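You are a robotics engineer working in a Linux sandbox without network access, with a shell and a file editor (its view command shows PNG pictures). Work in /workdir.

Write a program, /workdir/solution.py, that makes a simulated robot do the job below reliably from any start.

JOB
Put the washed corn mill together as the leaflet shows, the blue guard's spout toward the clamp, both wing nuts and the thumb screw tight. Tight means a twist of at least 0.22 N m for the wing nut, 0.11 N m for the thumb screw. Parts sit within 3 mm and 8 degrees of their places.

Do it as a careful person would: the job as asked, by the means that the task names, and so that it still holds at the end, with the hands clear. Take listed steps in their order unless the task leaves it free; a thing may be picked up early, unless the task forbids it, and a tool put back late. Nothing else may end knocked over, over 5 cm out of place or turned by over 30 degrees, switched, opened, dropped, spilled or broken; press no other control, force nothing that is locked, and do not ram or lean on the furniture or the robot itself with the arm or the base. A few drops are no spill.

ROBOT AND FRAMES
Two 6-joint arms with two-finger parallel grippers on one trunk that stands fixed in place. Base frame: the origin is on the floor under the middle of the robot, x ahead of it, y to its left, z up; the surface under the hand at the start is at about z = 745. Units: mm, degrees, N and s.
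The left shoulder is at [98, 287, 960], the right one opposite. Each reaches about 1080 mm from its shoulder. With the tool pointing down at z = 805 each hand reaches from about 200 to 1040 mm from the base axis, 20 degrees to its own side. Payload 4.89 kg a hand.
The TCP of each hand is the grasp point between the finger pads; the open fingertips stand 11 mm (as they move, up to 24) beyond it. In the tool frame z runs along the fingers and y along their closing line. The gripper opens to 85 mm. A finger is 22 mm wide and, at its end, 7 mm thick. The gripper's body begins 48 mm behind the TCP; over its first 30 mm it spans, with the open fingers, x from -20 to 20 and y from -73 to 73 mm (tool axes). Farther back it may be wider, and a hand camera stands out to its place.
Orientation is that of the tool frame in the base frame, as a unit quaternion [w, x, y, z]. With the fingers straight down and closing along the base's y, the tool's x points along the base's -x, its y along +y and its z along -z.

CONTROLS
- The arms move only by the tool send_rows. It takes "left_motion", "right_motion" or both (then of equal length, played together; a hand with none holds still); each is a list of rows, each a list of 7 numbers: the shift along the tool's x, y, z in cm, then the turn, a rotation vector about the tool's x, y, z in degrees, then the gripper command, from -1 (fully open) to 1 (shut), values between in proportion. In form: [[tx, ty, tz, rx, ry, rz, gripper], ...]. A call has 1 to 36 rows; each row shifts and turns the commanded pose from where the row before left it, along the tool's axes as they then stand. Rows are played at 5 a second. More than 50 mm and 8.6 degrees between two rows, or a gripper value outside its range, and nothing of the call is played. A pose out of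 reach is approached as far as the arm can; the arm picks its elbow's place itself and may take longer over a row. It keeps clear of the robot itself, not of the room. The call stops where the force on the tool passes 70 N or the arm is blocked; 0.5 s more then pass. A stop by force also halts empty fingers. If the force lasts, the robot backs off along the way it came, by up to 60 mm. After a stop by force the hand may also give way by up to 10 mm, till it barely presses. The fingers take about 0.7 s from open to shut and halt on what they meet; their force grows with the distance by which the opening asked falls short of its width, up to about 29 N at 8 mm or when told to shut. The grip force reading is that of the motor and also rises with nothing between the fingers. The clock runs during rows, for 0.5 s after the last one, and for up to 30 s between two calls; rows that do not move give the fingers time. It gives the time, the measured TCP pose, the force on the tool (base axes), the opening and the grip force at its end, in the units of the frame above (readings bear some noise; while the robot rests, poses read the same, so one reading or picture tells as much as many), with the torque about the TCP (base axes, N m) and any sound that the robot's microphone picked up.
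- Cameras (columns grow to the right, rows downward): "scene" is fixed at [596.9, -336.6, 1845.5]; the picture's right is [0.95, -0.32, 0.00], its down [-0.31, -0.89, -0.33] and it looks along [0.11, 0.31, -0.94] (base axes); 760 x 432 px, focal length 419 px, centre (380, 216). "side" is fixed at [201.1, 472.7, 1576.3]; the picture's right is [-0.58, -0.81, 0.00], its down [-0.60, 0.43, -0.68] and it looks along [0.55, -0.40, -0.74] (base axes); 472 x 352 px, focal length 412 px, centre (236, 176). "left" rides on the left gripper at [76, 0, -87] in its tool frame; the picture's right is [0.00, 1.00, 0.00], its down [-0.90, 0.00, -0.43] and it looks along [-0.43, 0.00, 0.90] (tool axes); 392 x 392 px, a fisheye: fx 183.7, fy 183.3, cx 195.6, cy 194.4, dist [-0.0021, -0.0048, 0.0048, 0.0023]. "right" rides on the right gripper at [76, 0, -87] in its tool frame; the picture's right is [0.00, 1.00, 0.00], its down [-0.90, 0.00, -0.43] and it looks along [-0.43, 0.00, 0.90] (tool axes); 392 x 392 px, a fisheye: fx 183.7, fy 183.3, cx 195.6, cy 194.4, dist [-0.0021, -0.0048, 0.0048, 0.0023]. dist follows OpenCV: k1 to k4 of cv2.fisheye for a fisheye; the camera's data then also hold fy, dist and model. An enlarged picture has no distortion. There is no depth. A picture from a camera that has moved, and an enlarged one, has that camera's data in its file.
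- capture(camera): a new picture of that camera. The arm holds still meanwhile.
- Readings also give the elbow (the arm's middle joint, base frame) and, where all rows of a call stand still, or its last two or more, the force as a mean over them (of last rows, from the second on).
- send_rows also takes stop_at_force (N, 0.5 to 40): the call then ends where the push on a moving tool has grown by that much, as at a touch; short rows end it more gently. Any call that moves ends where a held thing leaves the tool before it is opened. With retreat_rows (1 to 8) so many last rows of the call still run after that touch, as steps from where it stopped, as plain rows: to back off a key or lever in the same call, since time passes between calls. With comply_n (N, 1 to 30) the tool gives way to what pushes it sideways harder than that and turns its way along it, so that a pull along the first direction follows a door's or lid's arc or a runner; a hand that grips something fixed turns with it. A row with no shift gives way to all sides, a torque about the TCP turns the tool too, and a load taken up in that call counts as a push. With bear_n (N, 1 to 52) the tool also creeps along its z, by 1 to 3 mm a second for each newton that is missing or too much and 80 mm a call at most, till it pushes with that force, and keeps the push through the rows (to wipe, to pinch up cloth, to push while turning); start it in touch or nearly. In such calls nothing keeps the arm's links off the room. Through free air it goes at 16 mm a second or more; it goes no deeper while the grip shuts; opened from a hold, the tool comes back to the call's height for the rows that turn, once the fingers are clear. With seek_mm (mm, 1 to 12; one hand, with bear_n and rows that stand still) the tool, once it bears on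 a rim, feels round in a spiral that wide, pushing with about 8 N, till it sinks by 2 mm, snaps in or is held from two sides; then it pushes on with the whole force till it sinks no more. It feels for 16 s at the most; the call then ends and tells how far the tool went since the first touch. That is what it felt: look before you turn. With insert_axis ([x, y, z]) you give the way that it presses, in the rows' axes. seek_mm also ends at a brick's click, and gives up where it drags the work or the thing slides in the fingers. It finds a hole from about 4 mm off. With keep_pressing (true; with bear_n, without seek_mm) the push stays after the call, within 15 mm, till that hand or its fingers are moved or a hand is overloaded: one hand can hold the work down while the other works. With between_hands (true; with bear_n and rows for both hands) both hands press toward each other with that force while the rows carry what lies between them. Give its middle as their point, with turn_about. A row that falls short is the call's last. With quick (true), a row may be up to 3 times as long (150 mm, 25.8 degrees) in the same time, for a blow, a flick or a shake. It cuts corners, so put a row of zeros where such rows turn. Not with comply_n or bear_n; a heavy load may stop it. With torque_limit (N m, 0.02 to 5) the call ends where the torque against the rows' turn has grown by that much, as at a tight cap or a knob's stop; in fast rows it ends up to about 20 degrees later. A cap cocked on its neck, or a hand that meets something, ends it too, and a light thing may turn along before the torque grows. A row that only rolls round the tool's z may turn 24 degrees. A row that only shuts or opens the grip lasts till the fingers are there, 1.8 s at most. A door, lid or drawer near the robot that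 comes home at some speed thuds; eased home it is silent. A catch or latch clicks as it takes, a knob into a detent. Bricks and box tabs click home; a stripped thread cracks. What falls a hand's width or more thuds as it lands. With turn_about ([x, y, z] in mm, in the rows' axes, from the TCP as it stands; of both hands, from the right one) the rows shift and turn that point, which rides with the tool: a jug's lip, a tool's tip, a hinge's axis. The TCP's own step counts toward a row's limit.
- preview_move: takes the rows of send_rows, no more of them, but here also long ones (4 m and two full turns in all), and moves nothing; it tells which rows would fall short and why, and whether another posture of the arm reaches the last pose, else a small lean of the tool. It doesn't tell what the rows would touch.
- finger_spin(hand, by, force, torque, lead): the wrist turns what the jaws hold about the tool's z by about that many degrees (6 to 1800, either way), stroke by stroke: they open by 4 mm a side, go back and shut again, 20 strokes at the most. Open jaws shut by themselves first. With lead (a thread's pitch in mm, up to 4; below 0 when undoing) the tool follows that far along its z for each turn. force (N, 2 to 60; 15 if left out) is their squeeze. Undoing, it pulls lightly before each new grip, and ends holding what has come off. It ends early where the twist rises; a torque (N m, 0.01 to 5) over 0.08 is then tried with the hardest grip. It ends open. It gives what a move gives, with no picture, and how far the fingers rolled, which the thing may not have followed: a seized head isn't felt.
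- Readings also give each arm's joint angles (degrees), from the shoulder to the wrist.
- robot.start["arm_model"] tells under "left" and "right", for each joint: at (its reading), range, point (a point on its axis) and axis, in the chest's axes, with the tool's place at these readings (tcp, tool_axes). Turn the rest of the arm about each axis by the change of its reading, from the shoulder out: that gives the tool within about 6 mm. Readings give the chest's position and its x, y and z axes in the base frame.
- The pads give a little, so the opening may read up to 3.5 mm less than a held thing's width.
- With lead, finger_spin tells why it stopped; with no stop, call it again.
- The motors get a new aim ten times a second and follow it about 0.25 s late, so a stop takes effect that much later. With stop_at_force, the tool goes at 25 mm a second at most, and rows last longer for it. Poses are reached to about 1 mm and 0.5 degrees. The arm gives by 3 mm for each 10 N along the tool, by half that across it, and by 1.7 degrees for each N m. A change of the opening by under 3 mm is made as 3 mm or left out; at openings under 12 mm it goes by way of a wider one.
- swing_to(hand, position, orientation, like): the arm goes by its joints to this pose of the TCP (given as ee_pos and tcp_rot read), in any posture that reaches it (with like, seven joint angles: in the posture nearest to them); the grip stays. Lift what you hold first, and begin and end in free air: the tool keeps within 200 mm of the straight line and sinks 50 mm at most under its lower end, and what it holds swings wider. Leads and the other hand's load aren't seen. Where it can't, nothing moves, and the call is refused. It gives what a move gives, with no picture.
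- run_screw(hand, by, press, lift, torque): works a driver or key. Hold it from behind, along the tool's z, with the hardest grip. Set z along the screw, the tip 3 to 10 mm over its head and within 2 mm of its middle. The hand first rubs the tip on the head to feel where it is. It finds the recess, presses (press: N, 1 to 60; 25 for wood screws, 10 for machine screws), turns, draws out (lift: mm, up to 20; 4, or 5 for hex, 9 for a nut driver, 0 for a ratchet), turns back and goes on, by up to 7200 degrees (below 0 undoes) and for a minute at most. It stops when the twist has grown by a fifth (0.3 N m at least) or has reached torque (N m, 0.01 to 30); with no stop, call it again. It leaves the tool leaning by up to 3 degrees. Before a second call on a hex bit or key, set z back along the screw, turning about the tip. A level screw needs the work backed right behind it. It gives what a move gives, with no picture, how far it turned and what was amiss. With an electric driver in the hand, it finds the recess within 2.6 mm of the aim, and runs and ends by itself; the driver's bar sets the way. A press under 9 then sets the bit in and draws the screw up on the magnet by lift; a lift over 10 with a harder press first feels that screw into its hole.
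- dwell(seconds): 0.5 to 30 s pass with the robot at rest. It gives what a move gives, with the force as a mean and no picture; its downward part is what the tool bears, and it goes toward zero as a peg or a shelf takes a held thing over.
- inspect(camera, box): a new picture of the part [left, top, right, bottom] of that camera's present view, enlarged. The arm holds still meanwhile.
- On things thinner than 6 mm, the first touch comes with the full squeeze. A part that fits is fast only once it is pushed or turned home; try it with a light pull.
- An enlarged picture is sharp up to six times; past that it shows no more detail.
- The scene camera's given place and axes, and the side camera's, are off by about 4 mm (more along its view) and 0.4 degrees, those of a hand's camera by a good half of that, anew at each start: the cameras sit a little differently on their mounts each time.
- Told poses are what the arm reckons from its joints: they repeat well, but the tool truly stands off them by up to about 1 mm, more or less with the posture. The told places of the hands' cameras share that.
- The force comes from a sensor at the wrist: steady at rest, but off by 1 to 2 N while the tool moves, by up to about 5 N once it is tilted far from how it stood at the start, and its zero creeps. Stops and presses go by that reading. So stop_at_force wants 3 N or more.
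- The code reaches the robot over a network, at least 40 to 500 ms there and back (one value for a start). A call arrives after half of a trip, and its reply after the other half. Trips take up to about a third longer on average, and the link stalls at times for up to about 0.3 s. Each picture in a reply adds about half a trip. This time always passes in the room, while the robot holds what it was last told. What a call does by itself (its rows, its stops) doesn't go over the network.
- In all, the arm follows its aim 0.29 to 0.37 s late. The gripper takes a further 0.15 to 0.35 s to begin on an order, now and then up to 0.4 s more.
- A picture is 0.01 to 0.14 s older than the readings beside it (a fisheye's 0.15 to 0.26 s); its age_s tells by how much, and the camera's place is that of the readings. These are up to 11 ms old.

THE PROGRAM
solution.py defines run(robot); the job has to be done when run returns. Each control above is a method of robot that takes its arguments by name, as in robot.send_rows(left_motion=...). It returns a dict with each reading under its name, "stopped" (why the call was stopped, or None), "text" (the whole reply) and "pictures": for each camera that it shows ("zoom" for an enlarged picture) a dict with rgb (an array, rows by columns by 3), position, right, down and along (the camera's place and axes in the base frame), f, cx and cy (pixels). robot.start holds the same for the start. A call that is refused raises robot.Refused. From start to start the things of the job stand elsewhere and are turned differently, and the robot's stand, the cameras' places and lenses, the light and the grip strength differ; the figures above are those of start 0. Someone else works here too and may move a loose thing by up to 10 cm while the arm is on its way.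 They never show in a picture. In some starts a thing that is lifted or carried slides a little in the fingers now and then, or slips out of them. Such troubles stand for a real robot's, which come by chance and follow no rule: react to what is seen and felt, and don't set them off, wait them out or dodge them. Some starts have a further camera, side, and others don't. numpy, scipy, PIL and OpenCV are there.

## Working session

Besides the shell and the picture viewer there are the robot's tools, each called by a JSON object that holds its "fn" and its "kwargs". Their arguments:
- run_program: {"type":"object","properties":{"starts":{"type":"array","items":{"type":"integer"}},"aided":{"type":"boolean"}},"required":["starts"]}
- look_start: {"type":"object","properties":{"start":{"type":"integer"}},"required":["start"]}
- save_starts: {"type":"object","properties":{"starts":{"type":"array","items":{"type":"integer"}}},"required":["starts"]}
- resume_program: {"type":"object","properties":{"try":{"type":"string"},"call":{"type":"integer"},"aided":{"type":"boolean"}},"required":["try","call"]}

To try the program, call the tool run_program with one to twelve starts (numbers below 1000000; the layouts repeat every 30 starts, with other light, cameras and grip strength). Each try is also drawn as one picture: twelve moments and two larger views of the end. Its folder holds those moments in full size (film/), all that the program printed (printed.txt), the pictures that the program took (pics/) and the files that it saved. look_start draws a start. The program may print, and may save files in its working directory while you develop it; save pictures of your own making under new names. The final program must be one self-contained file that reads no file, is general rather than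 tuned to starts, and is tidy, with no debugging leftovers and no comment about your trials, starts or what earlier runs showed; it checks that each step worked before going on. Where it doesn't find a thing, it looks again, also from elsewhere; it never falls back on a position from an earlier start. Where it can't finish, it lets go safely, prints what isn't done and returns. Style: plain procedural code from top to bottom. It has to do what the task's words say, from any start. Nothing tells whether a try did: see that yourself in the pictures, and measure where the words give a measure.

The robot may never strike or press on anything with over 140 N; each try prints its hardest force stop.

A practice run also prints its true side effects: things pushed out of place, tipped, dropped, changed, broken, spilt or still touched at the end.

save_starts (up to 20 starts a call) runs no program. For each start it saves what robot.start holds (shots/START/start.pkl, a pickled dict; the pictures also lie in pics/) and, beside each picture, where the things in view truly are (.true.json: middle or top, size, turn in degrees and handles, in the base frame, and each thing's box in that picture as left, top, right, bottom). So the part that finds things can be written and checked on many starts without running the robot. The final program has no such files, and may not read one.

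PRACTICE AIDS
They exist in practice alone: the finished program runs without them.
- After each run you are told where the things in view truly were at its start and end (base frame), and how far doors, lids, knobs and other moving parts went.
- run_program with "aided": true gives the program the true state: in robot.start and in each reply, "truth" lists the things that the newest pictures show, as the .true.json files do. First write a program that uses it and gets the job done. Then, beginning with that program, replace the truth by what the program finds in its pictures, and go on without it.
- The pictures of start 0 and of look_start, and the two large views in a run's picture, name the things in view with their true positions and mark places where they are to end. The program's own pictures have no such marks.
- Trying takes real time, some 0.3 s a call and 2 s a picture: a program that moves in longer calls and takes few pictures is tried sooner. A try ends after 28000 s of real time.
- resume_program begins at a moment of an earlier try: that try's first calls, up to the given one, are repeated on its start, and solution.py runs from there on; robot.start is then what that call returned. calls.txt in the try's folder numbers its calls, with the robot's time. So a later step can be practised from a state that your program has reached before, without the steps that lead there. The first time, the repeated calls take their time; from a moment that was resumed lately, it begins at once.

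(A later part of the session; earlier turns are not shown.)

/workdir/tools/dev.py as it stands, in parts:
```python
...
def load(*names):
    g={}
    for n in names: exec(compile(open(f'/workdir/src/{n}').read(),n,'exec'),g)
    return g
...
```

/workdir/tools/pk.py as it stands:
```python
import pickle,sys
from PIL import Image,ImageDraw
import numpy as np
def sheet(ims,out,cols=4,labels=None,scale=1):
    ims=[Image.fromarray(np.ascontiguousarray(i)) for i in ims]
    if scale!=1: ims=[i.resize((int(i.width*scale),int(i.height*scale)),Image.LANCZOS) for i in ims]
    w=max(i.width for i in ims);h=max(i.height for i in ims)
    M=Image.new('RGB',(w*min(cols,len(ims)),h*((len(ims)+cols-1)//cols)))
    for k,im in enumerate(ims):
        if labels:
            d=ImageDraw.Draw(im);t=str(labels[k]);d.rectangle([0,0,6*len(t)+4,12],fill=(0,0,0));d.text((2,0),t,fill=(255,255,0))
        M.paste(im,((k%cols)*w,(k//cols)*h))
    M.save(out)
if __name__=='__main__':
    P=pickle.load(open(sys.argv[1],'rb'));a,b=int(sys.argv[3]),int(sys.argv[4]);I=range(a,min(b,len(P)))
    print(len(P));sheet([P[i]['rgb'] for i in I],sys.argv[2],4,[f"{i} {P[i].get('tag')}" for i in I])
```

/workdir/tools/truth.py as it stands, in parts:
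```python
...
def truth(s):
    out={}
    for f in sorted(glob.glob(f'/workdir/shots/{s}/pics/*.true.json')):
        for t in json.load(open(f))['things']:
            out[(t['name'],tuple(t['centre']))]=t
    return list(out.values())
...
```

```bash
cd /workdir; cat tools/x_lib.py tools/dev.py tools/shapefit.py
```

```text
import numpy as np, time, pickle
from scipy.spatial.transform import Rotation as Rot
S={}
R0=np.diag([-1.,1,-1])
def pose(h):
    r=S['r'];T=np.eye(4); q=r[h+'_tcp_rot']; T[:3,:3]=Rot.from_quat([q[1],q[2],q[3],q[0]]).as_matrix(); T[:3,3]=r[h+'_ee_pos']; return T
def ik(h,T):
    s=1 if h=='left' else -1; B=np.array([60,420*s,960.])
    W=T[:3,3]-242*T[:3,2]-B; rho=np.hypot(*W[:2]); phi=np.arctan2(W[1],W[0])+s*np.arcsin(134/rho)
    p,b,ro=Rot.from_matrix(Rot.from_euler('z',-phi).as_matrix()@T[:3,:3]@R0).as_euler('YXZ')
    r=np.sqrt(rho**2-134**2)-100*np.cos(p); z=W[2]+100*np.sin(p)
    c=(r*r+z*z-425**2-392**2)/(2*425*392)
    if abs(c)>0.995: return None
    q4=np.arccos(c); q2=np.arctan2(r,z)-np.arctan2(392*np.sin(q4),425+392*c)
    return np.array([phi,q2,q4,p,b,ro])
def fk(h,q):
    s=1 if h=='left' else -1; B=np.array([60,420*s,960.]); phi,q2,q4,p,b,ro=q
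    Z=Rot.from_euler('z',phi).as_matrix()
    W=B+Z@[425*np.sin(q2)+392*np.sin(q2+q4)+100*np.cos(p),-s*134,425*np.cos(q2)+392*np.cos(q2+q4)-100*np.sin(p)]
    T=np.eye(4);T[:3,:3]=Z@Rot.from_euler('YXZ',[p,b,ro]).as_matrix()@R0; T[:3,3]=W+242*T[:3,2]; return T
def send(h,Ts,g,**k):
    A=pose(h);rows=[]
    for B in Ts:
        rows.append([float(x) for x in list(A[:3,:3].T@(B[:3,3]-A[:3,3])/10)+list(np.degrees(Rot.from_matrix(A[:3,:3].T@B[:3,:3]).as_rotvec()))+[g]]);A=B
    for i in range(0,len(rows),36):
        S['r']=r=S['robot'].send_rows(**{h+'_motion':rows[i:i+36]},**k)
        if r['stopped']: break
    T=pose(h); e=np.linalg.norm(T[:3,3]-B[:3,3])
    if e>3 or r['stopped'] or S.get('v'): print(r['time'],h,'at',np.round(T[:3,3],1),'err',np.round(T[:3,3]-B[:3,3],1),np.round(np.degrees(Rot.from_matrix(T[:3,:3]@B[:3,:3].T).as_rotvec()),2),r['stopped'],'F',r[h+'_ft_force'],r[h+'_wrist_torque'],'open',r[h+'_opening'],r[h+'_gripper_force'])
    return r
def line(h,B,g=-1,step=45,n=1,**k):
    A=pose(h); rv=Rot.from_matrix(A[:3,:3].T@B[:3,:3]).as_rotvec()
    n=int(max(n,np.ceil(np.linalg.norm(B[:3,3]-A[:3,3])/step),np.ceil(np.degrees(np.linalg.norm(rv))/8)));Ts=[]
    for i in range(1,n+1):
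        T=np.eye(4);T[:3,:3]=A[:3,:3]@Rot.from_rotvec(rv*i/n).as_matrix();T[:3,3]=A[:3,3]+(B[:3,3]-A[:3,3])*i/n;Ts.append(T)
    return send(h,Ts,g,**k)
def joint(h,B,g=-1):
    a,b=ik(h,pose(h)),ik(h,B)
    for n in range(1,200):
        Ts=[fk(h,a+(b-a)*i/n) for i in range(n+1)]
        if all(np.linalg.norm(P[:3,3]-Q[:3,3])<45 and Rot.from_matrix(P[:3,:3].T@Q[:3,:3]).magnitude()<.14 for P,Q in zip(Ts,Ts[1:])):break
    return send(h,Ts[1:],g)
def raised(h,T,z=1000):
    s=1 if h=='left' else -1
    T=T.copy();T[2,3]=max(z,T[2,3]); d=np.array([60,420*s])-T[:2,3]; d/=np.linalg.norm(d)
    while ik(h,T) is None: T[:2,3]+=d*5
    return T
def over(h,B,g=-1,z=1000):
    line(h,raised(h,pose(h),z),g); joint(h,raised(h,B,z),g); return line(h,B,g)
def down(p,yaw=0,tilt=0):
    T=np.eye(4);T[:3,:3]=Rot.from_euler('ZY',[yaw,-tilt],degrees=True).as_matrix()@R0;T[:3,3]=p;return T
def view(P,dist,az,slant,off=0):
    "camera looks at P heading az, slant from vertical; P sits off degrees above the picture's middle"
    d=Rot.from_euler('ZY',[az,-slant],degrees=True).apply([0,0,-1])
    T=down([0,0,0],az,slant-25.5+off); T[:3,3]=np.array(P)-dist*d-T[:3,:3]@[76,0,-87]; return T
def zoom(h,P,size,tag=None):
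    T=pose(h); c=T[:3,3]+T[:3,:3]@[76,0,-87]
    A=np.array([[0,1,0],[-.9026,0,-.4305],[-.4305,0,.9026]])@T[:3,:3].T
    v=A@(np.array(P)-c); d=np.linalg.norm(v); th=np.arccos(v[2]/d); u=v[:2]/np.linalg.norm(v[:2])*th*183.5+[195.6,194.4]
    w=max(np.arctan(size/2/d)*183.5,30)
    r=S['robot'].inspect(camera=h,box=[int(u[0]-w),int(u[1]-w),int(u[0]+w),int(u[1]+w)])
    z=r['pictures']['zoom']; z['tag']=tag; z['hand']=h; z['tool']=T; z['opening']=S['r'][h+'_opening']; S.setdefault('pics',[]).append(z); return r
def begin(robot):
    S['robot']=robot;S['r']=robot.start
    S['truth']={}
    for t in robot.start.get('truth',[]): S['truth'].setdefault(t['name'],[]).append(t)
def end():
    pickle.dump(S.get('pics',[]),open('pics.pkl','wb'))
def around(h,P,size,tag,azs,slant=50,dist=170,z=None):
    first=True
    for az,sl in [(azs[0],8)]+[(a,slant) for a in azs]:
        T=view(P,dist,az,sl,10)
        q=ik(h,T)
        if q is None or abs(q[5])>2.9: print('skip',tag,az,sl); continue
        if first: over(h,T)
        else: over(h,T,z=z or P[2]+110)
        first=False; zoom(h,P,size,tag)
import sys,pickle,json,glob,time
sys.path.insert(0,'/workdir/tools')
from pk import sheet
def load(*names):
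    g={}
    for n in names: exec(compile(open(f'/workdir/src/{n}').read(),n,'exec'),g)
    return g
import numpy as np, cv2
from PIL import Image
def pic_file(f):
    p=json.load(open(f.replace('.png','.json')));p['rgb']=np.array(Image.open(f).convert('RGB'));return p
def draw(g,model,T,view,im=None,scale=2,reach=.3):
    if im is None: im=cv2.resize(view['rgb'],None,fx=scale,fy=scale,interpolation=cv2.INTER_CUBIC)
    k=g['seen_edges'](model,T,view)
    if len(k):
        P,_,_,m=g['edge_offsets'](model,T,view,k,reach)
        for p,mm in zip((g['project'](view,P)+.5)*scale-.5,m):
            cv2.circle(im,(int(round(p[0]*16)),int(round(p[1]*16))),int(10*scale),(0,255,0) if mm>.4 else (0,255,255),-1,cv2.LINE_AA,4)
    return im
from dev import *
g=load('10_geom.py','30_fit.py'); globals().update({k:v for k,v in g.items() if not k.startswith('__')})
STATE=g['STATE']={'mount':{}}
def ends(solids):
    E=[]
    for v in solids:
        up,on=np.roll(v,-1,0),np.roll(v,-1,1)
        E+=[np.stack([v,e],-2).reshape(-1,2,3) for e in (on,up)]
    return np.concatenate(E)
def tie(E,model):
    from scipy.spatial import cKDTree
    d=E[:,1]-E[:,0];L=np.linalg.norm(d,axis=1);u=unit(d)
    K=np.zeros(len(model['at']),int);F=np.zeros(len(K))
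    tr=cKDTree(u); 
    for i,(p,t) in enumerate(zip(model['at'],model['along'])):
        c=np.array(tr.query_ball_point(t,1e-7)); s=np.sum((p-E[c,0])*u[c],1)
        e=np.linalg.norm(p-E[c,0]-u[c]*np.clip(s,0,L[c])[:,None],axis=1);j=np.argmin(e);K[i]=c[j];F[i]=s[j]/L[c[j]]
    return K,F
def views_of(run,sel):
    P=pickle.load(open(f'/workdir/runs/{run}/pics.pkl','rb'));V=[]
    for i,p in enumerate(P):
        if sel(i,p):
            cam=(run.split('_')[1],p['hand']);STATE['mount'].setdefault(cam,np.eye(4));V.append(make_view(p,cam))
    return V
def views_files(run,idx,hand='left'):
    cam=(run.split('_')[1],hand);STATE['mount'].setdefault(cam,np.eye(4))
    return [make_view(pic_file(f'/workdir/runs/{run}/pics/{i:03d}_zoom.png'),cam) for i in idx]
def bundle(fn,par,free,inst,step,reaches,cams=False,wob=0.5,fixtilt=False):
    "inst: list of [T, views]; each view also gets its own small shift (posture error)"
    names=list(free)
    for reach in reaches:
        sol=fn(**par);m=make_model(sol,step);E=ends(sol);K,F=tie(E,m)
        at=lambda E:E[K,0]*(1-F[:,None])+E[K,1]*F[:,None]
        D=[(at(ends(fn(**{**par,n:par[n]+.01})))-at(E))/.01 for n in names]
        C=sorted({v['camera'] for _,vs in inst for v in vs}) if cams else []
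        VS=[v for _,vs in inst for v in vs]
        N=len(names)+6*len(inst)+6*len(C);NV=N+3*len(VS);Js=[];G=[];W=[];iv=0
        for i,(T,vs) in enumerate(inst):
            for v in vs:
                k=seen_edges(m,T,v);iv+=1
                if not len(k):continue
                P,side,off,mer=edge_offsets(m,T,v,k,reach);J=np.zeros((len(k),NV))
                for j,d in enumerate(D):J[:,j]=np.sum((d[k]@T[:3,:3].T)*side,1)
                o=len(names)+6*i;J[:,o:o+3]=side;J[:,o+3:o+6]=np.cross(P-T[:3,3],side)/50
                if fixtilt:J[:,o+3:o+5]=0
                Cm=camera_of(v)
                if cams:
                    o=len(names)+6*len(inst)+6*C.index(v['camera']);s=side@Cm[:3,:3];p=carry(inv(Cm),P)
                    J[:,o:o+3]=-s;J[:,o+3:o+6]=-np.cross(p,s)/500
                J[:,N+3*iv-3:N+3*iv]=-side
                Js.append(J);G.append(off);W.append(mer**.5)
        J=np.concatenate(Js);G=np.concatenate(G);W=np.concatenate(W);w=W
        pr=np.r_[np.full(len(names),.3),np.full(N-len(names),.05),np.full(NV-N,10/wob**2)]
        cur=np.r_[np.zeros(N),np.concatenate([v.setdefault('wob',np.zeros(3)) for v in VS])]
        for _ in range(4):
            x=np.linalg.solve(J.T@(J*w[:,None])+np.diag(pr),J.T@(w*G)-pr*cur);w=W/(1+((G-J@x)/(.5*reach))**2)
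        for j,n in enumerate(names):par[n]=par[n]+x[j]
        for i,I in enumerate(inst):
            o=len(names)+6*i;I[0]=pose(x[o:o+3])@about(I[0][:3,3],spin(x[o+3:o+6]/50))@I[0]
        for i,c in enumerate(C):
            o=len(names)+6*len(inst)+6*i;STATE['mount'][c]=STATE['mount'][c]@pose(x[o:o+3])@spin(x[o+3:o+6]/500)
        for i,v in enumerate(VS):
            d=x[N+3*i:N+3*i+3];v['wob']=v['wob']+d;v['told']=pose(d)@v['told']
    m=make_model(fn(**par),step)
    print(fn.__name__,{k:round(float(v),2) for k,v in par.items()})
    for T,vs in inst: print('  at',np.round(T[:3,3],1),'yaw %.1f tilt %.2f'%(heading(T[:3,0]),angle(T[:3,2],Z)),'agree %.0f %.2f'%agreement(m,T,vs),'wob',np.round(np.max([np.abs(v['wob']) for v in vs],0),2))
    for c in C: print('  ',c,np.round(STATE['mount'][c][:3,3],2),np.round(np.degrees(rotvec(STATE['mount'][c])),2))
    return m
AX=turn(Y,90)  # z -> x
def body(top=76,th=6,fr=33,hx=19,hh=4,bore=16,sy=78,sr=4,st=144,aw=14,ae=10,al=89,so=18,si=13,sz=42,sx=56,br=20,fo=24,fz=6,p0=-84,p1=-74,pw=35,pz=86,nr=13,nz=44,j0=-133,j1=-121,jw=14,jz=62,jb=12,tx=-149,tz=44,tl=30,px=-99):
    s=[lathe([(0,0),(fo,0),(fo,fz),(br,fz+4),(br,top-th),(fr,top-th),(fr,top),(hx,top,6),(hx,top+hh,6),(bore,top+hh),(bore,20),(0,20)]),
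       rod(so,18,sx,shift(z=sz)@AX,si), lathe([(0,-18),(nr,-18),(nr,p1+18),(nr+5,p1),(0,p1)],shift(z=nz)@AX),
       box(p0,p1,-pw,pw,0,pz),box(j0,p0,-jw,jw,0,jb),box(j0,j1,-jw,jw,jb,jz),
       lathe([(0,-156),(4,-156),(4,px-3),(11,px-3),(11,px),(0,px)],shift(z=tz)@AX),rod(2.5,-tl,tl,shift(tx,0,tz)@turn(X,90))]
    for a in (0,180):
        s+=[slab([(-aw,29),(aw,29),(ae,al-5),(ae-4,al),(4-ae,al),(-ae,al-5)],top-th,top,turn(Z,a)),lathe([(0,top),(sr,top),(sr,st-1),(sr-1,st),(0,st)],turn(Z,a)@shift(y=sy))]
    return s
def defaults(fn):
    import inspect;return {k:float(p.default) for k,p in inspect.signature(fn).parameters.items()}
def body(top=85,th=8,fr=34,hx=19,hh=4,bore=15.85,sy=78,sr=3.9,st=144,aw=13.8,ae=11,al=88.6,so=18.9,si=13.7,sz=55,sx=58,br=21,bn=15.5,bz=22,fo=24,fz=5.7,p0=-91,p1=-81.5,pw=34,pz=80.5,nr=13,j0=-141,j1=-131.3,jw=13,jz=68.5,jb=11,tx=-149.6,tl=26,px=-108):
    a0=np.arccos(aw/fr)
    half=[(fr*np.cos(a),fr*np.sin(a)) for a in np.linspace(-a0,a0,18)]+[(ae,al-5),(ae-1.5,al-1.5),(ae-5,al),(5-ae,al),(1.5-ae,al-1.5),(-ae,al-5)]
    s=[lathe([(0,0),(fo,0),(fo,fz),(bn,fz+4),(bn,bz),(br,bz+5),(br,top-th),(0,top-th)]),slab(half+[(-x,-y) for x,y in half],top-th,top),
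       lathe([(bore,top-30),(hx,top-1),(hx,top,6),(hx,top+hh,6),(bore,top+hh)]),
       rod(so,20,sx,shift(z=sz)@AX,si), lathe([(0,-20),(nr,-20),(nr,p1+18),(nr+5,p1),(0,p1)],shift(z=sz)@AX),
       box(p0,p1,-pw,pw,0,pz),box(j0,p0,-jw,jw,0,jb),box(j0,j1,-jw,jw,jb,jz),
       lathe([(0,-154),(4,-154),(4,px-3),(11,px-3),(11,px),(0,px)],shift(z=sz)@AX),rod(2.5,-tl,tl,shift(tx,0,sz)@turn(X,90))]
    return s+[lathe([(0,top),(sr,top),(sr,st-1),(sr-1,st),(0,st)],shift(y=y)) for y in(-sy,sy)]
def hub(r=26,z0=1,z1=5,c=13,cz=11,b=12.5,h=19,sq=6.5): return [lathe([(sq,z0,4),(r,z0),(r,z1),(c,cz),(b,cz),(b,h),(sq,h,4)])]
def ring(r=26,h=8.5,hx=19.5): return [lathe([(hx,0,6),(r,0),(r,h),(hx,h,6)])]
def guard(r=31,ri=28.5,h=22,x0=30,x1=52,w=12,z0=0,z1=20): return [rod(r,0,h,bore=ri),box(-x1,-x0,-w,w,z0,z1)]
def tring(r=14,ri=6,h=6): return [rod(r,0,h,bore=ri)]
def sleeve(r=9,ri=4.5,h=30): return [rod(r,0,h,bore=ri)]
def washer(r=11,ri=4.5,h=4): return [rod(r,0,h,bore=ri)]
def spring(r=11,ri=8,h=13,z0=1): return [lathe([(ri,z0+1),(ri+1,z0),(r-1,z0),(r,z0+1),(r,h-1),(r-1,h),(ri+1,h),(ri,h-1)])]
def cup(r=12.5,ri=6,d=7,h=11,t=13): return [lathe([(0,d),(ri,d),(ri,0),(r,0),(r,h),(r*.6,h+.64*(t-h)),(0,t)])]
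XZ=turn(X,90) # x,y -> x,z
def nut(r=9,ri=4.2,h=10,w=2,x0=7.5,z0=3,x1=14,z1=5,x2=19.5,z2=16,x3=18,z3=21,x4=13,z4=21,z5=10):
    return [rod(r,0,h,bore=ri)]+[slab([(x0,z0),(x1,z1),(x2,z2),(x3,z3),(x4,z4),(x0,z5)],-w,w,turn(Z,a)@XZ) for a in(0,180)]
def yoke(er=11.5,ei=4.5,eh=9,w=8,t=7,y0=38,y1=33,z1=38,y2=20,z2=48,cr=12.5,ci=4,c0=39,c1=51,y3=28,z3=35,y4=17,z4=41,y5=31):
    s=[rod(cr,c0,c1,bore=ci)]
    for a in(90,-90):
        F=turn(Z,a)
        s+=[rod(er,0,eh,F@shift(78),ei),slab([(y5,0),(69,0),(69,t),(y0,t)],-w,w,F@XZ),slab([(y5,0),(y0,t),(y1,z1),(y3,z3)],-w,w,F@XZ),slab([(y3,z3),(y1,z1),(y2,z2),(y4,z4)],-w,w,F@XZ),slab([(y4,z4),(y2,z2),(10,z2),(10,z4)],-w,w,F@XZ)]
    return s
def screw(sr=3.9,sl=21,cr=8,ch=27,w=2.5,x0=6,x1=16,z1=40,x2=13,z2=50,x3=8,z3=52):
    o=[(x0,ch),(x1,z1),(x2,z2),(x3,z3)]
    return [lathe([(0,0),(sr-1,0),(sr,1),(sr,sl),(cr,sl),(cr,ch),(0,ch)]),slab(o+[(-x,z) for x,z in o[::-1]],-w,w,XZ)]
def hopper(r0=12.9,ri=10.5,l0=26,r1=17,l1=45,R=41.5,L=96,Ri=39):
    return [lathe([(ri,0),(r0-1,0),(r0,2),(r0,l0),(r1,l0),(r1,l1),(R,L),(Ri,L),(r1-3,l1)])]
def auger(pr=6,pl=25,dr=14.5,dz=28,core=9,cz=86,nr=6,sq=6,s0=93,s1=109,tr=5.5,L=134,hr=11.3,wire=3.4,h0=30,h1=84,turns=3.7,st=0):
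    return [lathe([(0,0),(pr-1.5,0),(pr,2),(pr,pl),(dr,pl),(dr,dz),(core,dz),(core,cz),(nr,cz+1),(nr,s0),(sq,s0,4),(sq,s1,4),(tr,s1),(tr,L-2),(tr-1.5,L),(0,L)]),coil(hr,wire,h0,h1,turns,st)]
def tri(obs):
    A=np.zeros((3,3));b=np.zeros(3)
    for v,px in obs:
        C=camera_of(v);d=C[:3,:3]@unit(np.r_[(np.array(px)-v['c'])/v['f'],1]);M=np.eye(3)-np.outer(d,d);A+=M;b+=M@C[:3,3]
    return np.linalg.solve(A,b)
def pad(w=11,t=7.5,L=37.5,r=4):
    a=np.radians(np.arange(0,91,22.5));o=[(w-r+r*np.cos(b),-r+r*np.sin(b)) for b in a]
    o=[(w,-L)]+o+[(-x,z) for x,z in o[::-1]]+[(-w,-L)]
    return [slab(o,-t,0,XZ)]
def yoke(er=12.3,ei=4.3,eh=10,w=8,t=7,y0=37,y1=31,z1=42,y2=22,z2=48,cr=12,ci=4,c0=37,c1=51,y3=24,z3=38,y4=19,z4=41,y5=30):
    s=[rod(cr,c0,c1,bore=ci)]
    lo=[(67,0),(y5,0),(y3,z3),(y4,z4),(10,z4)];hi=[(67,t),(y0,t),(y1,z1),(y2,z2),(10,z2)]
    for a in(90,-90):
        F=turn(Z,a)
        rings=[[(l[0],0,l[1])]*4 for l in lo[:1]]+[[(l[0],-w,l[1]),(l[0],w,l[1]),(h[0],w,h[1]),(h[0],-w,h[1])] for l,h in zip(lo,hi)]+[[(10,0,z4)]*4]
        s+=[rod(er,0,eh,F@shift(78),ei),carry(F,np.array(rings,float))]
    return s
```

```bash
cd /workdir; cat tools/x_lib2.py tmp/v2.py tools/pk.py tools/truth.py tools/mont.py; ./py -c "
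import pickle
for r in ['006_start16','006_start9']:
    P=pickle.load(open(f'runs/{r}/pics.pkl','rb'))
    print(r,[(i,p['tag']) for i,p in enumerate(P)])
"
```

```text
def still(h,g=-1,n=2): S['r']=S['robot'].send_rows(**{h+'_motion':[[0,0,0,0,0,0,g]]*n})
def fixed(cam,h,size,tag):
    p=S['robot'].start['pictures'][cam];T=pose(h);d=T[:3,3]-70*T[:3,2]+20*T[:3,0]-p['position'];z=d@p['along'];u=np.array([d@p['right'],d@p['down']])/z*p['f']+[p['cx'],p['cy']];w=size/2/z*p['f']
    r=S['robot'].inspect(camera=cam,box=[int(u[0]-w*1.76),int(u[1]-w),int(u[0]+w*1.76),int(u[1]+w)]);z=r['pictures']['zoom'];z.update(tag=tag,hand=cam,tool=T,opening=S['r'][h+'_opening']);S.setdefault('pics',[]).append(z)
def run(robot):
    begin(robot)
    T=S['truth']
    b=T['mill body'][0]; a=np.radians(b['yaw']); ex=np.array([np.cos(a),np.sin(a),0]); c=np.array(b['centre']); ax=c+48*ex
    for h,park,s in (('right',[450,550,1050],1),('left',[450,-550,1050],-1)):
        over('left' if h=='right' else 'right',down(park),z=1050)
        over(h,down([720,-250*s,1000]))
        for gr in (-1,-.5,0,.5,1):
            still(h,gr,8); P=pose(h); w=S['r'][h+'_opening']/2; print(h,gr,w*2,S['r'][h+'_gripper_force'])
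            for y in ((-w-4,w+4) if gr<1 else (0,)): zoom(h,P[:3,3]+P[:3,:3]@[0,y,5],50,'finger')
        still(h,-1,5)
        for az,sl,d in ((0,15,300),(0,60,330),(60,10,260),(50,55,330),(95,50,330),(-45,50,330),(120,20,300),(-80,15,300),(20,35,230),(160,0,260)):
            V=view(ax+[0,0,10],d,az*s,sl,10); q=ik(h,V)
            if q is None or abs(q[5])>2.9: print('skip',h,az,sl); continue
            over(h,V,z=1020); still(h); zoom(h,ax+[0,0,10],190,'body')
        names=[('hub burr',75),('wing nut',50),('mill yoke',190),('meal guard',100),('spacer sleeve',50),('fibre washer',50),('ring burr',70)] if h=='left' else [('mill hopper',130),('mill spring',45),('thrust cup',45),('thrust ring',45),('auger',150),('screw',75)]
        for n,sz in names:
            P=T[n][0]['centre'] if n in T else SCREW[tuple(b['centre'][:2])]
            for az,sl in ((0,10),(0,45),(-65,42),(65,42)):
                V=view(P,260,az,sl,5); q=ik(h,V)
                if q is None or abs(q[5])>2.9: print('skip',n,az,sl); continue
                over(h,V,z=980); still(h); zoom(h,P,sz,n)
        line(h,raised(h,pose(h),1050))
    if b['centre'][0]==795:
      h='left'
      for roll in (0,90):
        V=down([850,60,1100],0,88); V[:3,:3]=V[:3,:3]@Rot.from_euler('z',roll+(180 if roll==0 else 0)*0,degrees=True).as_matrix()
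        over(h,V,z=1100)
        for gr in (-1,0,1): still(h,gr,8); fixed('scene',h,260,'hand')
    end()
SCREW={(795,-13):[960,-422,760],(836,-21):[831,-389,760]}
from shapefit import *
STATE['mount'].update(pickle.load(open('tmp/mount.pkl','rb')))
R='004_start0'
pk=lambda *I:views_of(R,lambda i,p:i in I)
fl=lambda *I:views_files('003_start0',I)
P=lambda x,y,z,yaw=0:pose([x,y,z])@turn(Z,yaw)
out=[]
def go(fn,inst,fixed=(),re=(3,2,2,1.5,1,1,.7,.5,.4,.3,.3),show=(0,1),step=.6,**k):
    par=defaults(fn);bundle.__globals__['print']=lambda *a:None
    bundle(fn,par,[],inst,step,re[:3],fixtilt=k.get('fixtilt',False));bundle.__globals__['print']=print
    m=bundle(fn,par,[n for n in par if n not in fixed],inst,step,re[2:],wob=.3,**k)
    A=[(T,v) for T,V in inst for v in V]
    for i in show: out.append(draw(g,m,*A[i],scale=1.0))
go(hub,[[P(862,310,754,92),fl(3,6)+pk(26,27)]],('h',),fixtilt=True,show=(1,))
go(ring,[[P(795,394,757)@turn(X,-18)@turn(Z,165)@shift(z=-4.5),fl(8,10)]],show=(1,))
go(guard,[[P(854,175,754,-171)@shift(10.5),fl(17,20)+pk(32,33)]],fixtilt=True,show=(3,))
go(tring,[[P(841,-461,754),pk(6,7)]],fixtilt=True,show=(1,))
go(sleeve,[[P(703,331,754),fl(22,24)]],fixtilt=True,show=(1,))
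go(washer,[[P(705,230,764),fl(27,29)]],fixtilt=True,show=(1,))
go(spring,[[P(879,-374,754),pk(3,4,5)]],fixtilt=True,show=(1,))
go(cup,[[P(775,-170,754),pk(0,1,2)],[P(1005,-394,758)@turn(X,180),views_of('005_start2',lambda i,p:p['tag']=='thrust cup')]],fixtilt=True,show=(1,4))
go(nut,[[P(876,375,754,-144),fl(13,15)+pk(29,30,31)]],fixtilt=True,show=(3,))
go(yoke,[[P(930,270,754),fl(31)+pk(26,27,28)]],fixtilt=True,show=(1,2),step=1)
go(hopper,[[P(730,-231,796)@turn(X,90),pk(8,9,10,11)]],show=(0,2),step=1)
V=pk(12,13,14)
for n,o in dict(tip=[(12,211),(123,320),(154,108)],collar=[(112,232),(200,267),(128,168)]).items(): print(n,tri(list(zip(V,o))).round(1))
V=views_of('005_start16',lambda i,p:p['tag']=='auger'); print(tri([(V[0],(42,154)),(V[1],(38,168))]),tri([(V[0],(340,253)),(V[1],(334,241))]))
sheet(out,'tmp/a.png',4)
import pickle,sys
from PIL import Image,ImageDraw
import numpy as np
def sheet(ims,out,cols=4,labels=None,scale=1):
    ims=[Image.fromarray(np.ascontiguousarray(i)) for i in ims]
    if scale!=1: ims=[i.resize((int(i.width*scale),int(i.height*scale)),Image.LANCZOS) for i in ims]
    w=max(i.width for i in ims);h=max(i.height for i in ims)
    M=Image.new('RGB',(w*min(cols,len(ims)),h*((len(ims)+cols-1)//cols)))
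    for k,im in enumerate(ims):
        if labels:
            d=ImageDraw.Draw(im);t=str(labels[k]);d.rectangle([0,0,6*len(t)+4,12],fill=(0,0,0));d.text((2,0),t,fill=(255,255,0))
        M.paste(im,((k%cols)*w,(k//cols)*h))
    M.save(out)
if __name__=='__main__':
    P=pickle.load(open(sys.argv[1],'rb'));a,b=int(sys.argv[3]),int(sys.argv[4]);I=range(a,min(b,len(P)))
    print(len(P));sheet([P[i]['rgb'] for i in I],sys.argv[2],4,[f"{i} {P[i].get('tag')}" for i in I])
import pickle,json,glob,sys
import numpy as np
def truth(s):
    out={}
    for f in sorted(glob.glob(f'/workdir/shots/{s}/pics/*.true.json')):
        for t in json.load(open(f))['things']:
            out[(t['name'],tuple(t['centre']))]=t
    return list(out.values())
if __name__=='__main__':
    T={s:truth(s) for s in range(20)}
    names=sorted({t['name'] for s in T for t in T[s]})
    for n in names:
        print(n)
        for s in T:
            for t in T[s]:
                if t['name']==n: print('  ',s,[int(c) for c in t['centre']],[int(c) for c in t['size']],int(t['yaw']),t['tilt'],[int(c) for c in t['foot_top_z']], {k:v for k,v in t.items() if k not in('name','centre','size','yaw','tilt','foot_top_z','box')} or '')
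import sys
from PIL import Image, ImageDraw
def mont(files, out, cols=2, scale=1.0, label=True):
    ims=[Image.open(f).convert('RGB') for f in files]
    ims=[im.resize((int(im.width*scale),int(im.height*scale)),Image.LANCZOS) for im in ims]
    w=max(i.width for i in ims); h=max(i.height for i in ims)
    rows=(len(ims)+cols-1)//cols
    M=Image.new('RGB',(w*cols,h*rows))
    for k,im in enumerate(ims):
        if label:
            d=ImageDraw.Draw(im); t='/'.join(files[k].split('/')[-3:]).replace('pics/','').replace('.png',''); d.rectangle([0,0,6*len(t)+4,12],fill=(0,0,0)); d.text((2,0),t,fill=(255,255,0))
        M.paste(im,((k%cols)*w,(k//cols)*h))
    M.save(out)
if __name__=='__main__':
    mont(sys.argv[4:],sys.argv[1],int(sys.argv[2]),float(sys.argv[3]))
006_start16 [(0, 'finger'), (1, 'finger'), (2, 'finger'), (3, 'finger'), (4, 'finger'), (5, 'finger'), (6, 'finger'), (7, 'finger'), (8, 'finger'), (9, 'body'), (10, 'body'), (11, 'body'), (12, 'body'), (13, 'body'), (14, 'body'), (15, 'body'), (16, 'body'), (17, 'body'), (18, 'body'), (19, 'mill hopper'), (20, 'mill hopper'), (21, 'mill hopper'), (22, 'mill hopper'), (23, 'mill spring'), (24, 'mill spring'), (25, 'mill spring'), (26, 'mill spring'), (27, 'thrust cup'), (28, 'thrust cup'), (29, 'thrust cup'), (30, 'thrust cup'), (31, 'thrust ring'), (32, 'thrust ring'), (33, 'thrust ring'), (34, 'thrust ring'), (35, 'auger'), (36, 'auger'), (37, 'auger'), (38, 'auger'), (39, 'screw'), (40, 'screw'), (41, 'screw'), (42, 'finger'), (43, 'finger'), (44, 'finger'), (45, 'finger'), (46, 'finger'), (47, 'finger'), (48, 'finger'), (49, 'finger'), (50, 'finger'), (51, 'body'), (52, 'body'), (53, 'body'), (54, 'body'), (55, 'body'), (56, 'body'), (57, 'body'), (58, 'body'), (59, 'body'), (60, 'body'), (61, 'hub burr'),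 (62, 'hub burr'), (63, 'hub burr'), (64, 'hub burr'), (65, 'wing nut'), (66, 'wing nut'), (67, 'wing nut'), (68, 'wing nut'), (69, 'mill yoke'), (70, 'mill yoke'), (71, 'mill yoke'), (72, 'meal guard'), (73, 'meal guard'), (74, 'meal guard'), (75, 'meal guard'), (76, 'spacer sleeve'), (77, 'spacer sleeve'), (78, 'spacer sleeve'), (79, 'spacer sleeve'), (80, 'fibre washer'), (81, 'fibre washer'), (82, 'fibre washer'), (83, 'fibre washer'), (84, 'ring burr'), (85, 'ring burr'), (86, 'ring burr'), (87, 'ring burr'), (88, 'hand'), (89, 'hand'), (90, 'hand'), (91, 'hand'), (92, 'hand'), (93, 'hand')]
006_start9 [(0, 'finger'), (1, 'finger'), (2, 'finger'), (3, 'finger'), (4, 'finger'), (5, 'finger'), (6, 'finger'), (7, 'finger'), (8, 'finger'), (9, 'body'), (10, 'body'), (11, 'body'), (12, 'body'), (13, 'body'), (14, 'body'), (15, 'mill hopper'), (16, 'mill hopper'), (17, 'mill hopper'), (18, 'mill hopper'), (19, 'mill spring'), (20, 'mill spring'), (21, 'mill spring'), (22, 'thrust cup'), (23, 'thrust ring'), (24, 'thrust ring'), (25, 'auger'), (26, 'auger'), (27, 'auger'), (28, 'auger'), (29, 'screw'), (30, 'screw'), (31, 'screw'), (32, 'screw'), (33, 'finger'), (34, 'finger'), (35, 'finger'), (36, 'finger'), (37, 'finger'), (38, 'finger'), (39, 'finger'), (40, 'finger'), (41, 'finger'), (42, 'body'), (43, 'body'), (44, 'body'), (45, 'body'), (46, 'body'), (47, 'hub burr'), (48, 'hub burr'), (49, 'hub burr'), (50, 'hub burr'), (51, 'wing nut'), (52, 'wing nut'), (53, 'wing nut'), (54, 'mill yoke'), (55, 'meal guard'), (56, 'meal guard'), (57, 'meal guard'), (58, 'spacer sleeve'), (59, 'spacer sleeve'), (60, 'spacer sleeve'), (61, 'spacer sleeve'), (62, 'fibre washer'), (63, 'fibre washer'), (64, 'fibre washer'), (65, 'fibre washer'), (66, 'ring burr'), (67, 'ring burr'), (68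, 'ring burr')]
```

View /workdir/start0/pics/000_scene.png

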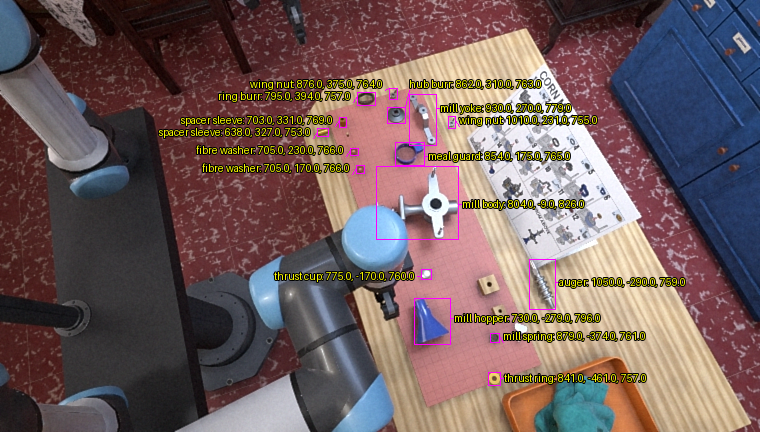

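```bash
cd /workdir; ./py tools/pk.py runs/006_start16/pics.pkl tmp/a.png 19 42; ./py tools/pk.py runs/006_start16/pics.pkl tmp/b.png 61 88; ./py -c "
from truth import *
for s in (16,9):
    for t in truth(s): print(s,t['name'],t['centre'],t['size'],t['yaw'],t['tilt'],t['foot_top_z'])
"
```

```text
94
94
16 mill body [795.0, -13.0, 826.0] [212.0, 178.0, 144.0] -178.0 0 [754.0, 898.0]
16 auger [844.0, -190.0, 769.0] [30.0, 30.0, 134.0] 160.0 90 [754.0, 784.0]
16 ring burr [798.0, 368.0, 758.0] [47.0, 54.0, 9.0] 54.0 0 [754.0, 763.0]
16 hub burr [785.0, 260.0, 763.0] [54.0, 54.0, 19.0] -90.0 0 [754.0, 773.0]
16 meal guard [841.0, 136.0, 765.0] [83.0, 62.0, 22.0] -159.0 0 [754.0, 776.0]
16 thrust ring [768.0, -450.0, 757.0] [28.0, 28.0, 6.0] -149.0 0 [754.0, 760.0]
16 mill spring [856.0, -422.0, 761.0] [22.0, 22.0, 14.0] -164.0 0 [754.0, 768.0]
16 thrust cup [770.0, -175.0, 760.0] [25.0, 25.0, 13.0] -34.0 0 [754.0, 767.0]
16 mill yoke [947.0, 347.0, 779.0] [25.0, 181.0, 51.0] -149.0 0 [754.0, 805.0]
16 spacer sleeve [735.0, 289.0, 769.0] [18.0, 18.0, 30.0] -1.0 0 [754.0, 784.0]
16 fibre washer [705.0, 230.0, 766.0] [22.0, 22.0, 4.0] -90.0 0 [764.0, 768.0]
16 spacer sleeve [725.0, 388.0, 769.0] [18.0, 18.0, 30.0] -163.0 0 [754.0, 784.0]
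16 fibre washer [705.0, 170.0, 766.0] [22.0, 22.0, 4.0] -90.0 0 [764.0, 768.0]
16 mill hopper [730.0, -279.0, 796.0] [83.0, 83.0, 96.0] 90.0 91 [754.0, 839.0]
16 wing nut [863.0, 335.0, 764.0] [39.0, 18.0, 21.0] -90.0 0 [754.0, 775.0]
16 wing nut [863.0, 250.0, 764.0] [39.0, 18.0, 21.0] -90.0 0 [754.0, 775.0]
9 mill body [836.0, -21.0, 826.0] [212.0, 178.0, 144.0] -1.0 0 [754.0, 898.0]
9 auger [827.0, -159.0, 769.0] [30.0, 30.0, 134.0] 107.0 90 [753.0, 785.0]
9 ring burr [902.0, 385.0, 758.0] [47.0, 54.0, 9.0] -49.0 0 [754.0, 763.0]
9 hub burr [884.0, 271.0, 763.0] [54.0, 54.0, 19.0] -89.0 0 [754.0, 773.0]
9 meal guard [896.0, 177.0, 765.0] [83.0, 62.0, 22.0] -179.0 0 [754.0, 776.0]
9 thrust ring [1017.0, -357.0, 757.0] [28.0, 28.0, 6.0] 140.0 0 [754.0, 760.0]
9 mill spring [963.0, -390.0, 761.0] [22.0, 22.0, 14.0] -28.0 0 [754.0, 768.0]
9 thrust cup [1067.0, -337.0, 760.0] [25.0, 25.0, 13.0] 158.0 0 [754.0, 767.0]
9 mill yoke [1048.0, 377.0, 779.0] [25.0, 181.0, 51.0] -13.0 0 [754.0, 805.0]
9 spacer sleeve [828.0, 398.0, 769.0] [18.0, 18.0, 30.0] -30.0 0 [754.0, 784.0]
9 fibre washer [804.0, 240.0, 766.0] [22.0, 22.0, 4.0] -89.0 0 [764.0, 768.0]
9 spacer sleeve [831.0, 340.0, 769.0] [18.0, 18.0, 30.0] 156.0 0 [754.0, 784.0]
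9 fibre washer [805.0, 180.0, 766.0] [22.0, 22.0, 4.0] -89.0 0 [764.0, 768.0]
9 mill hopper [837.0, -269.0, 796.0] [83.0, 83.0, 96.0] 91.0 91 [754.0, 839.0]
9 wing nut [961.0, 348.0, 764.0] [39.0, 18.0, 21.0] -89.0 0 [754.0, 775.0]
9 wing nut [940.0, 244.0, 764.0] [39.0, 18.0, 21.0] 76.0 0 [754.0, 775.0]
```

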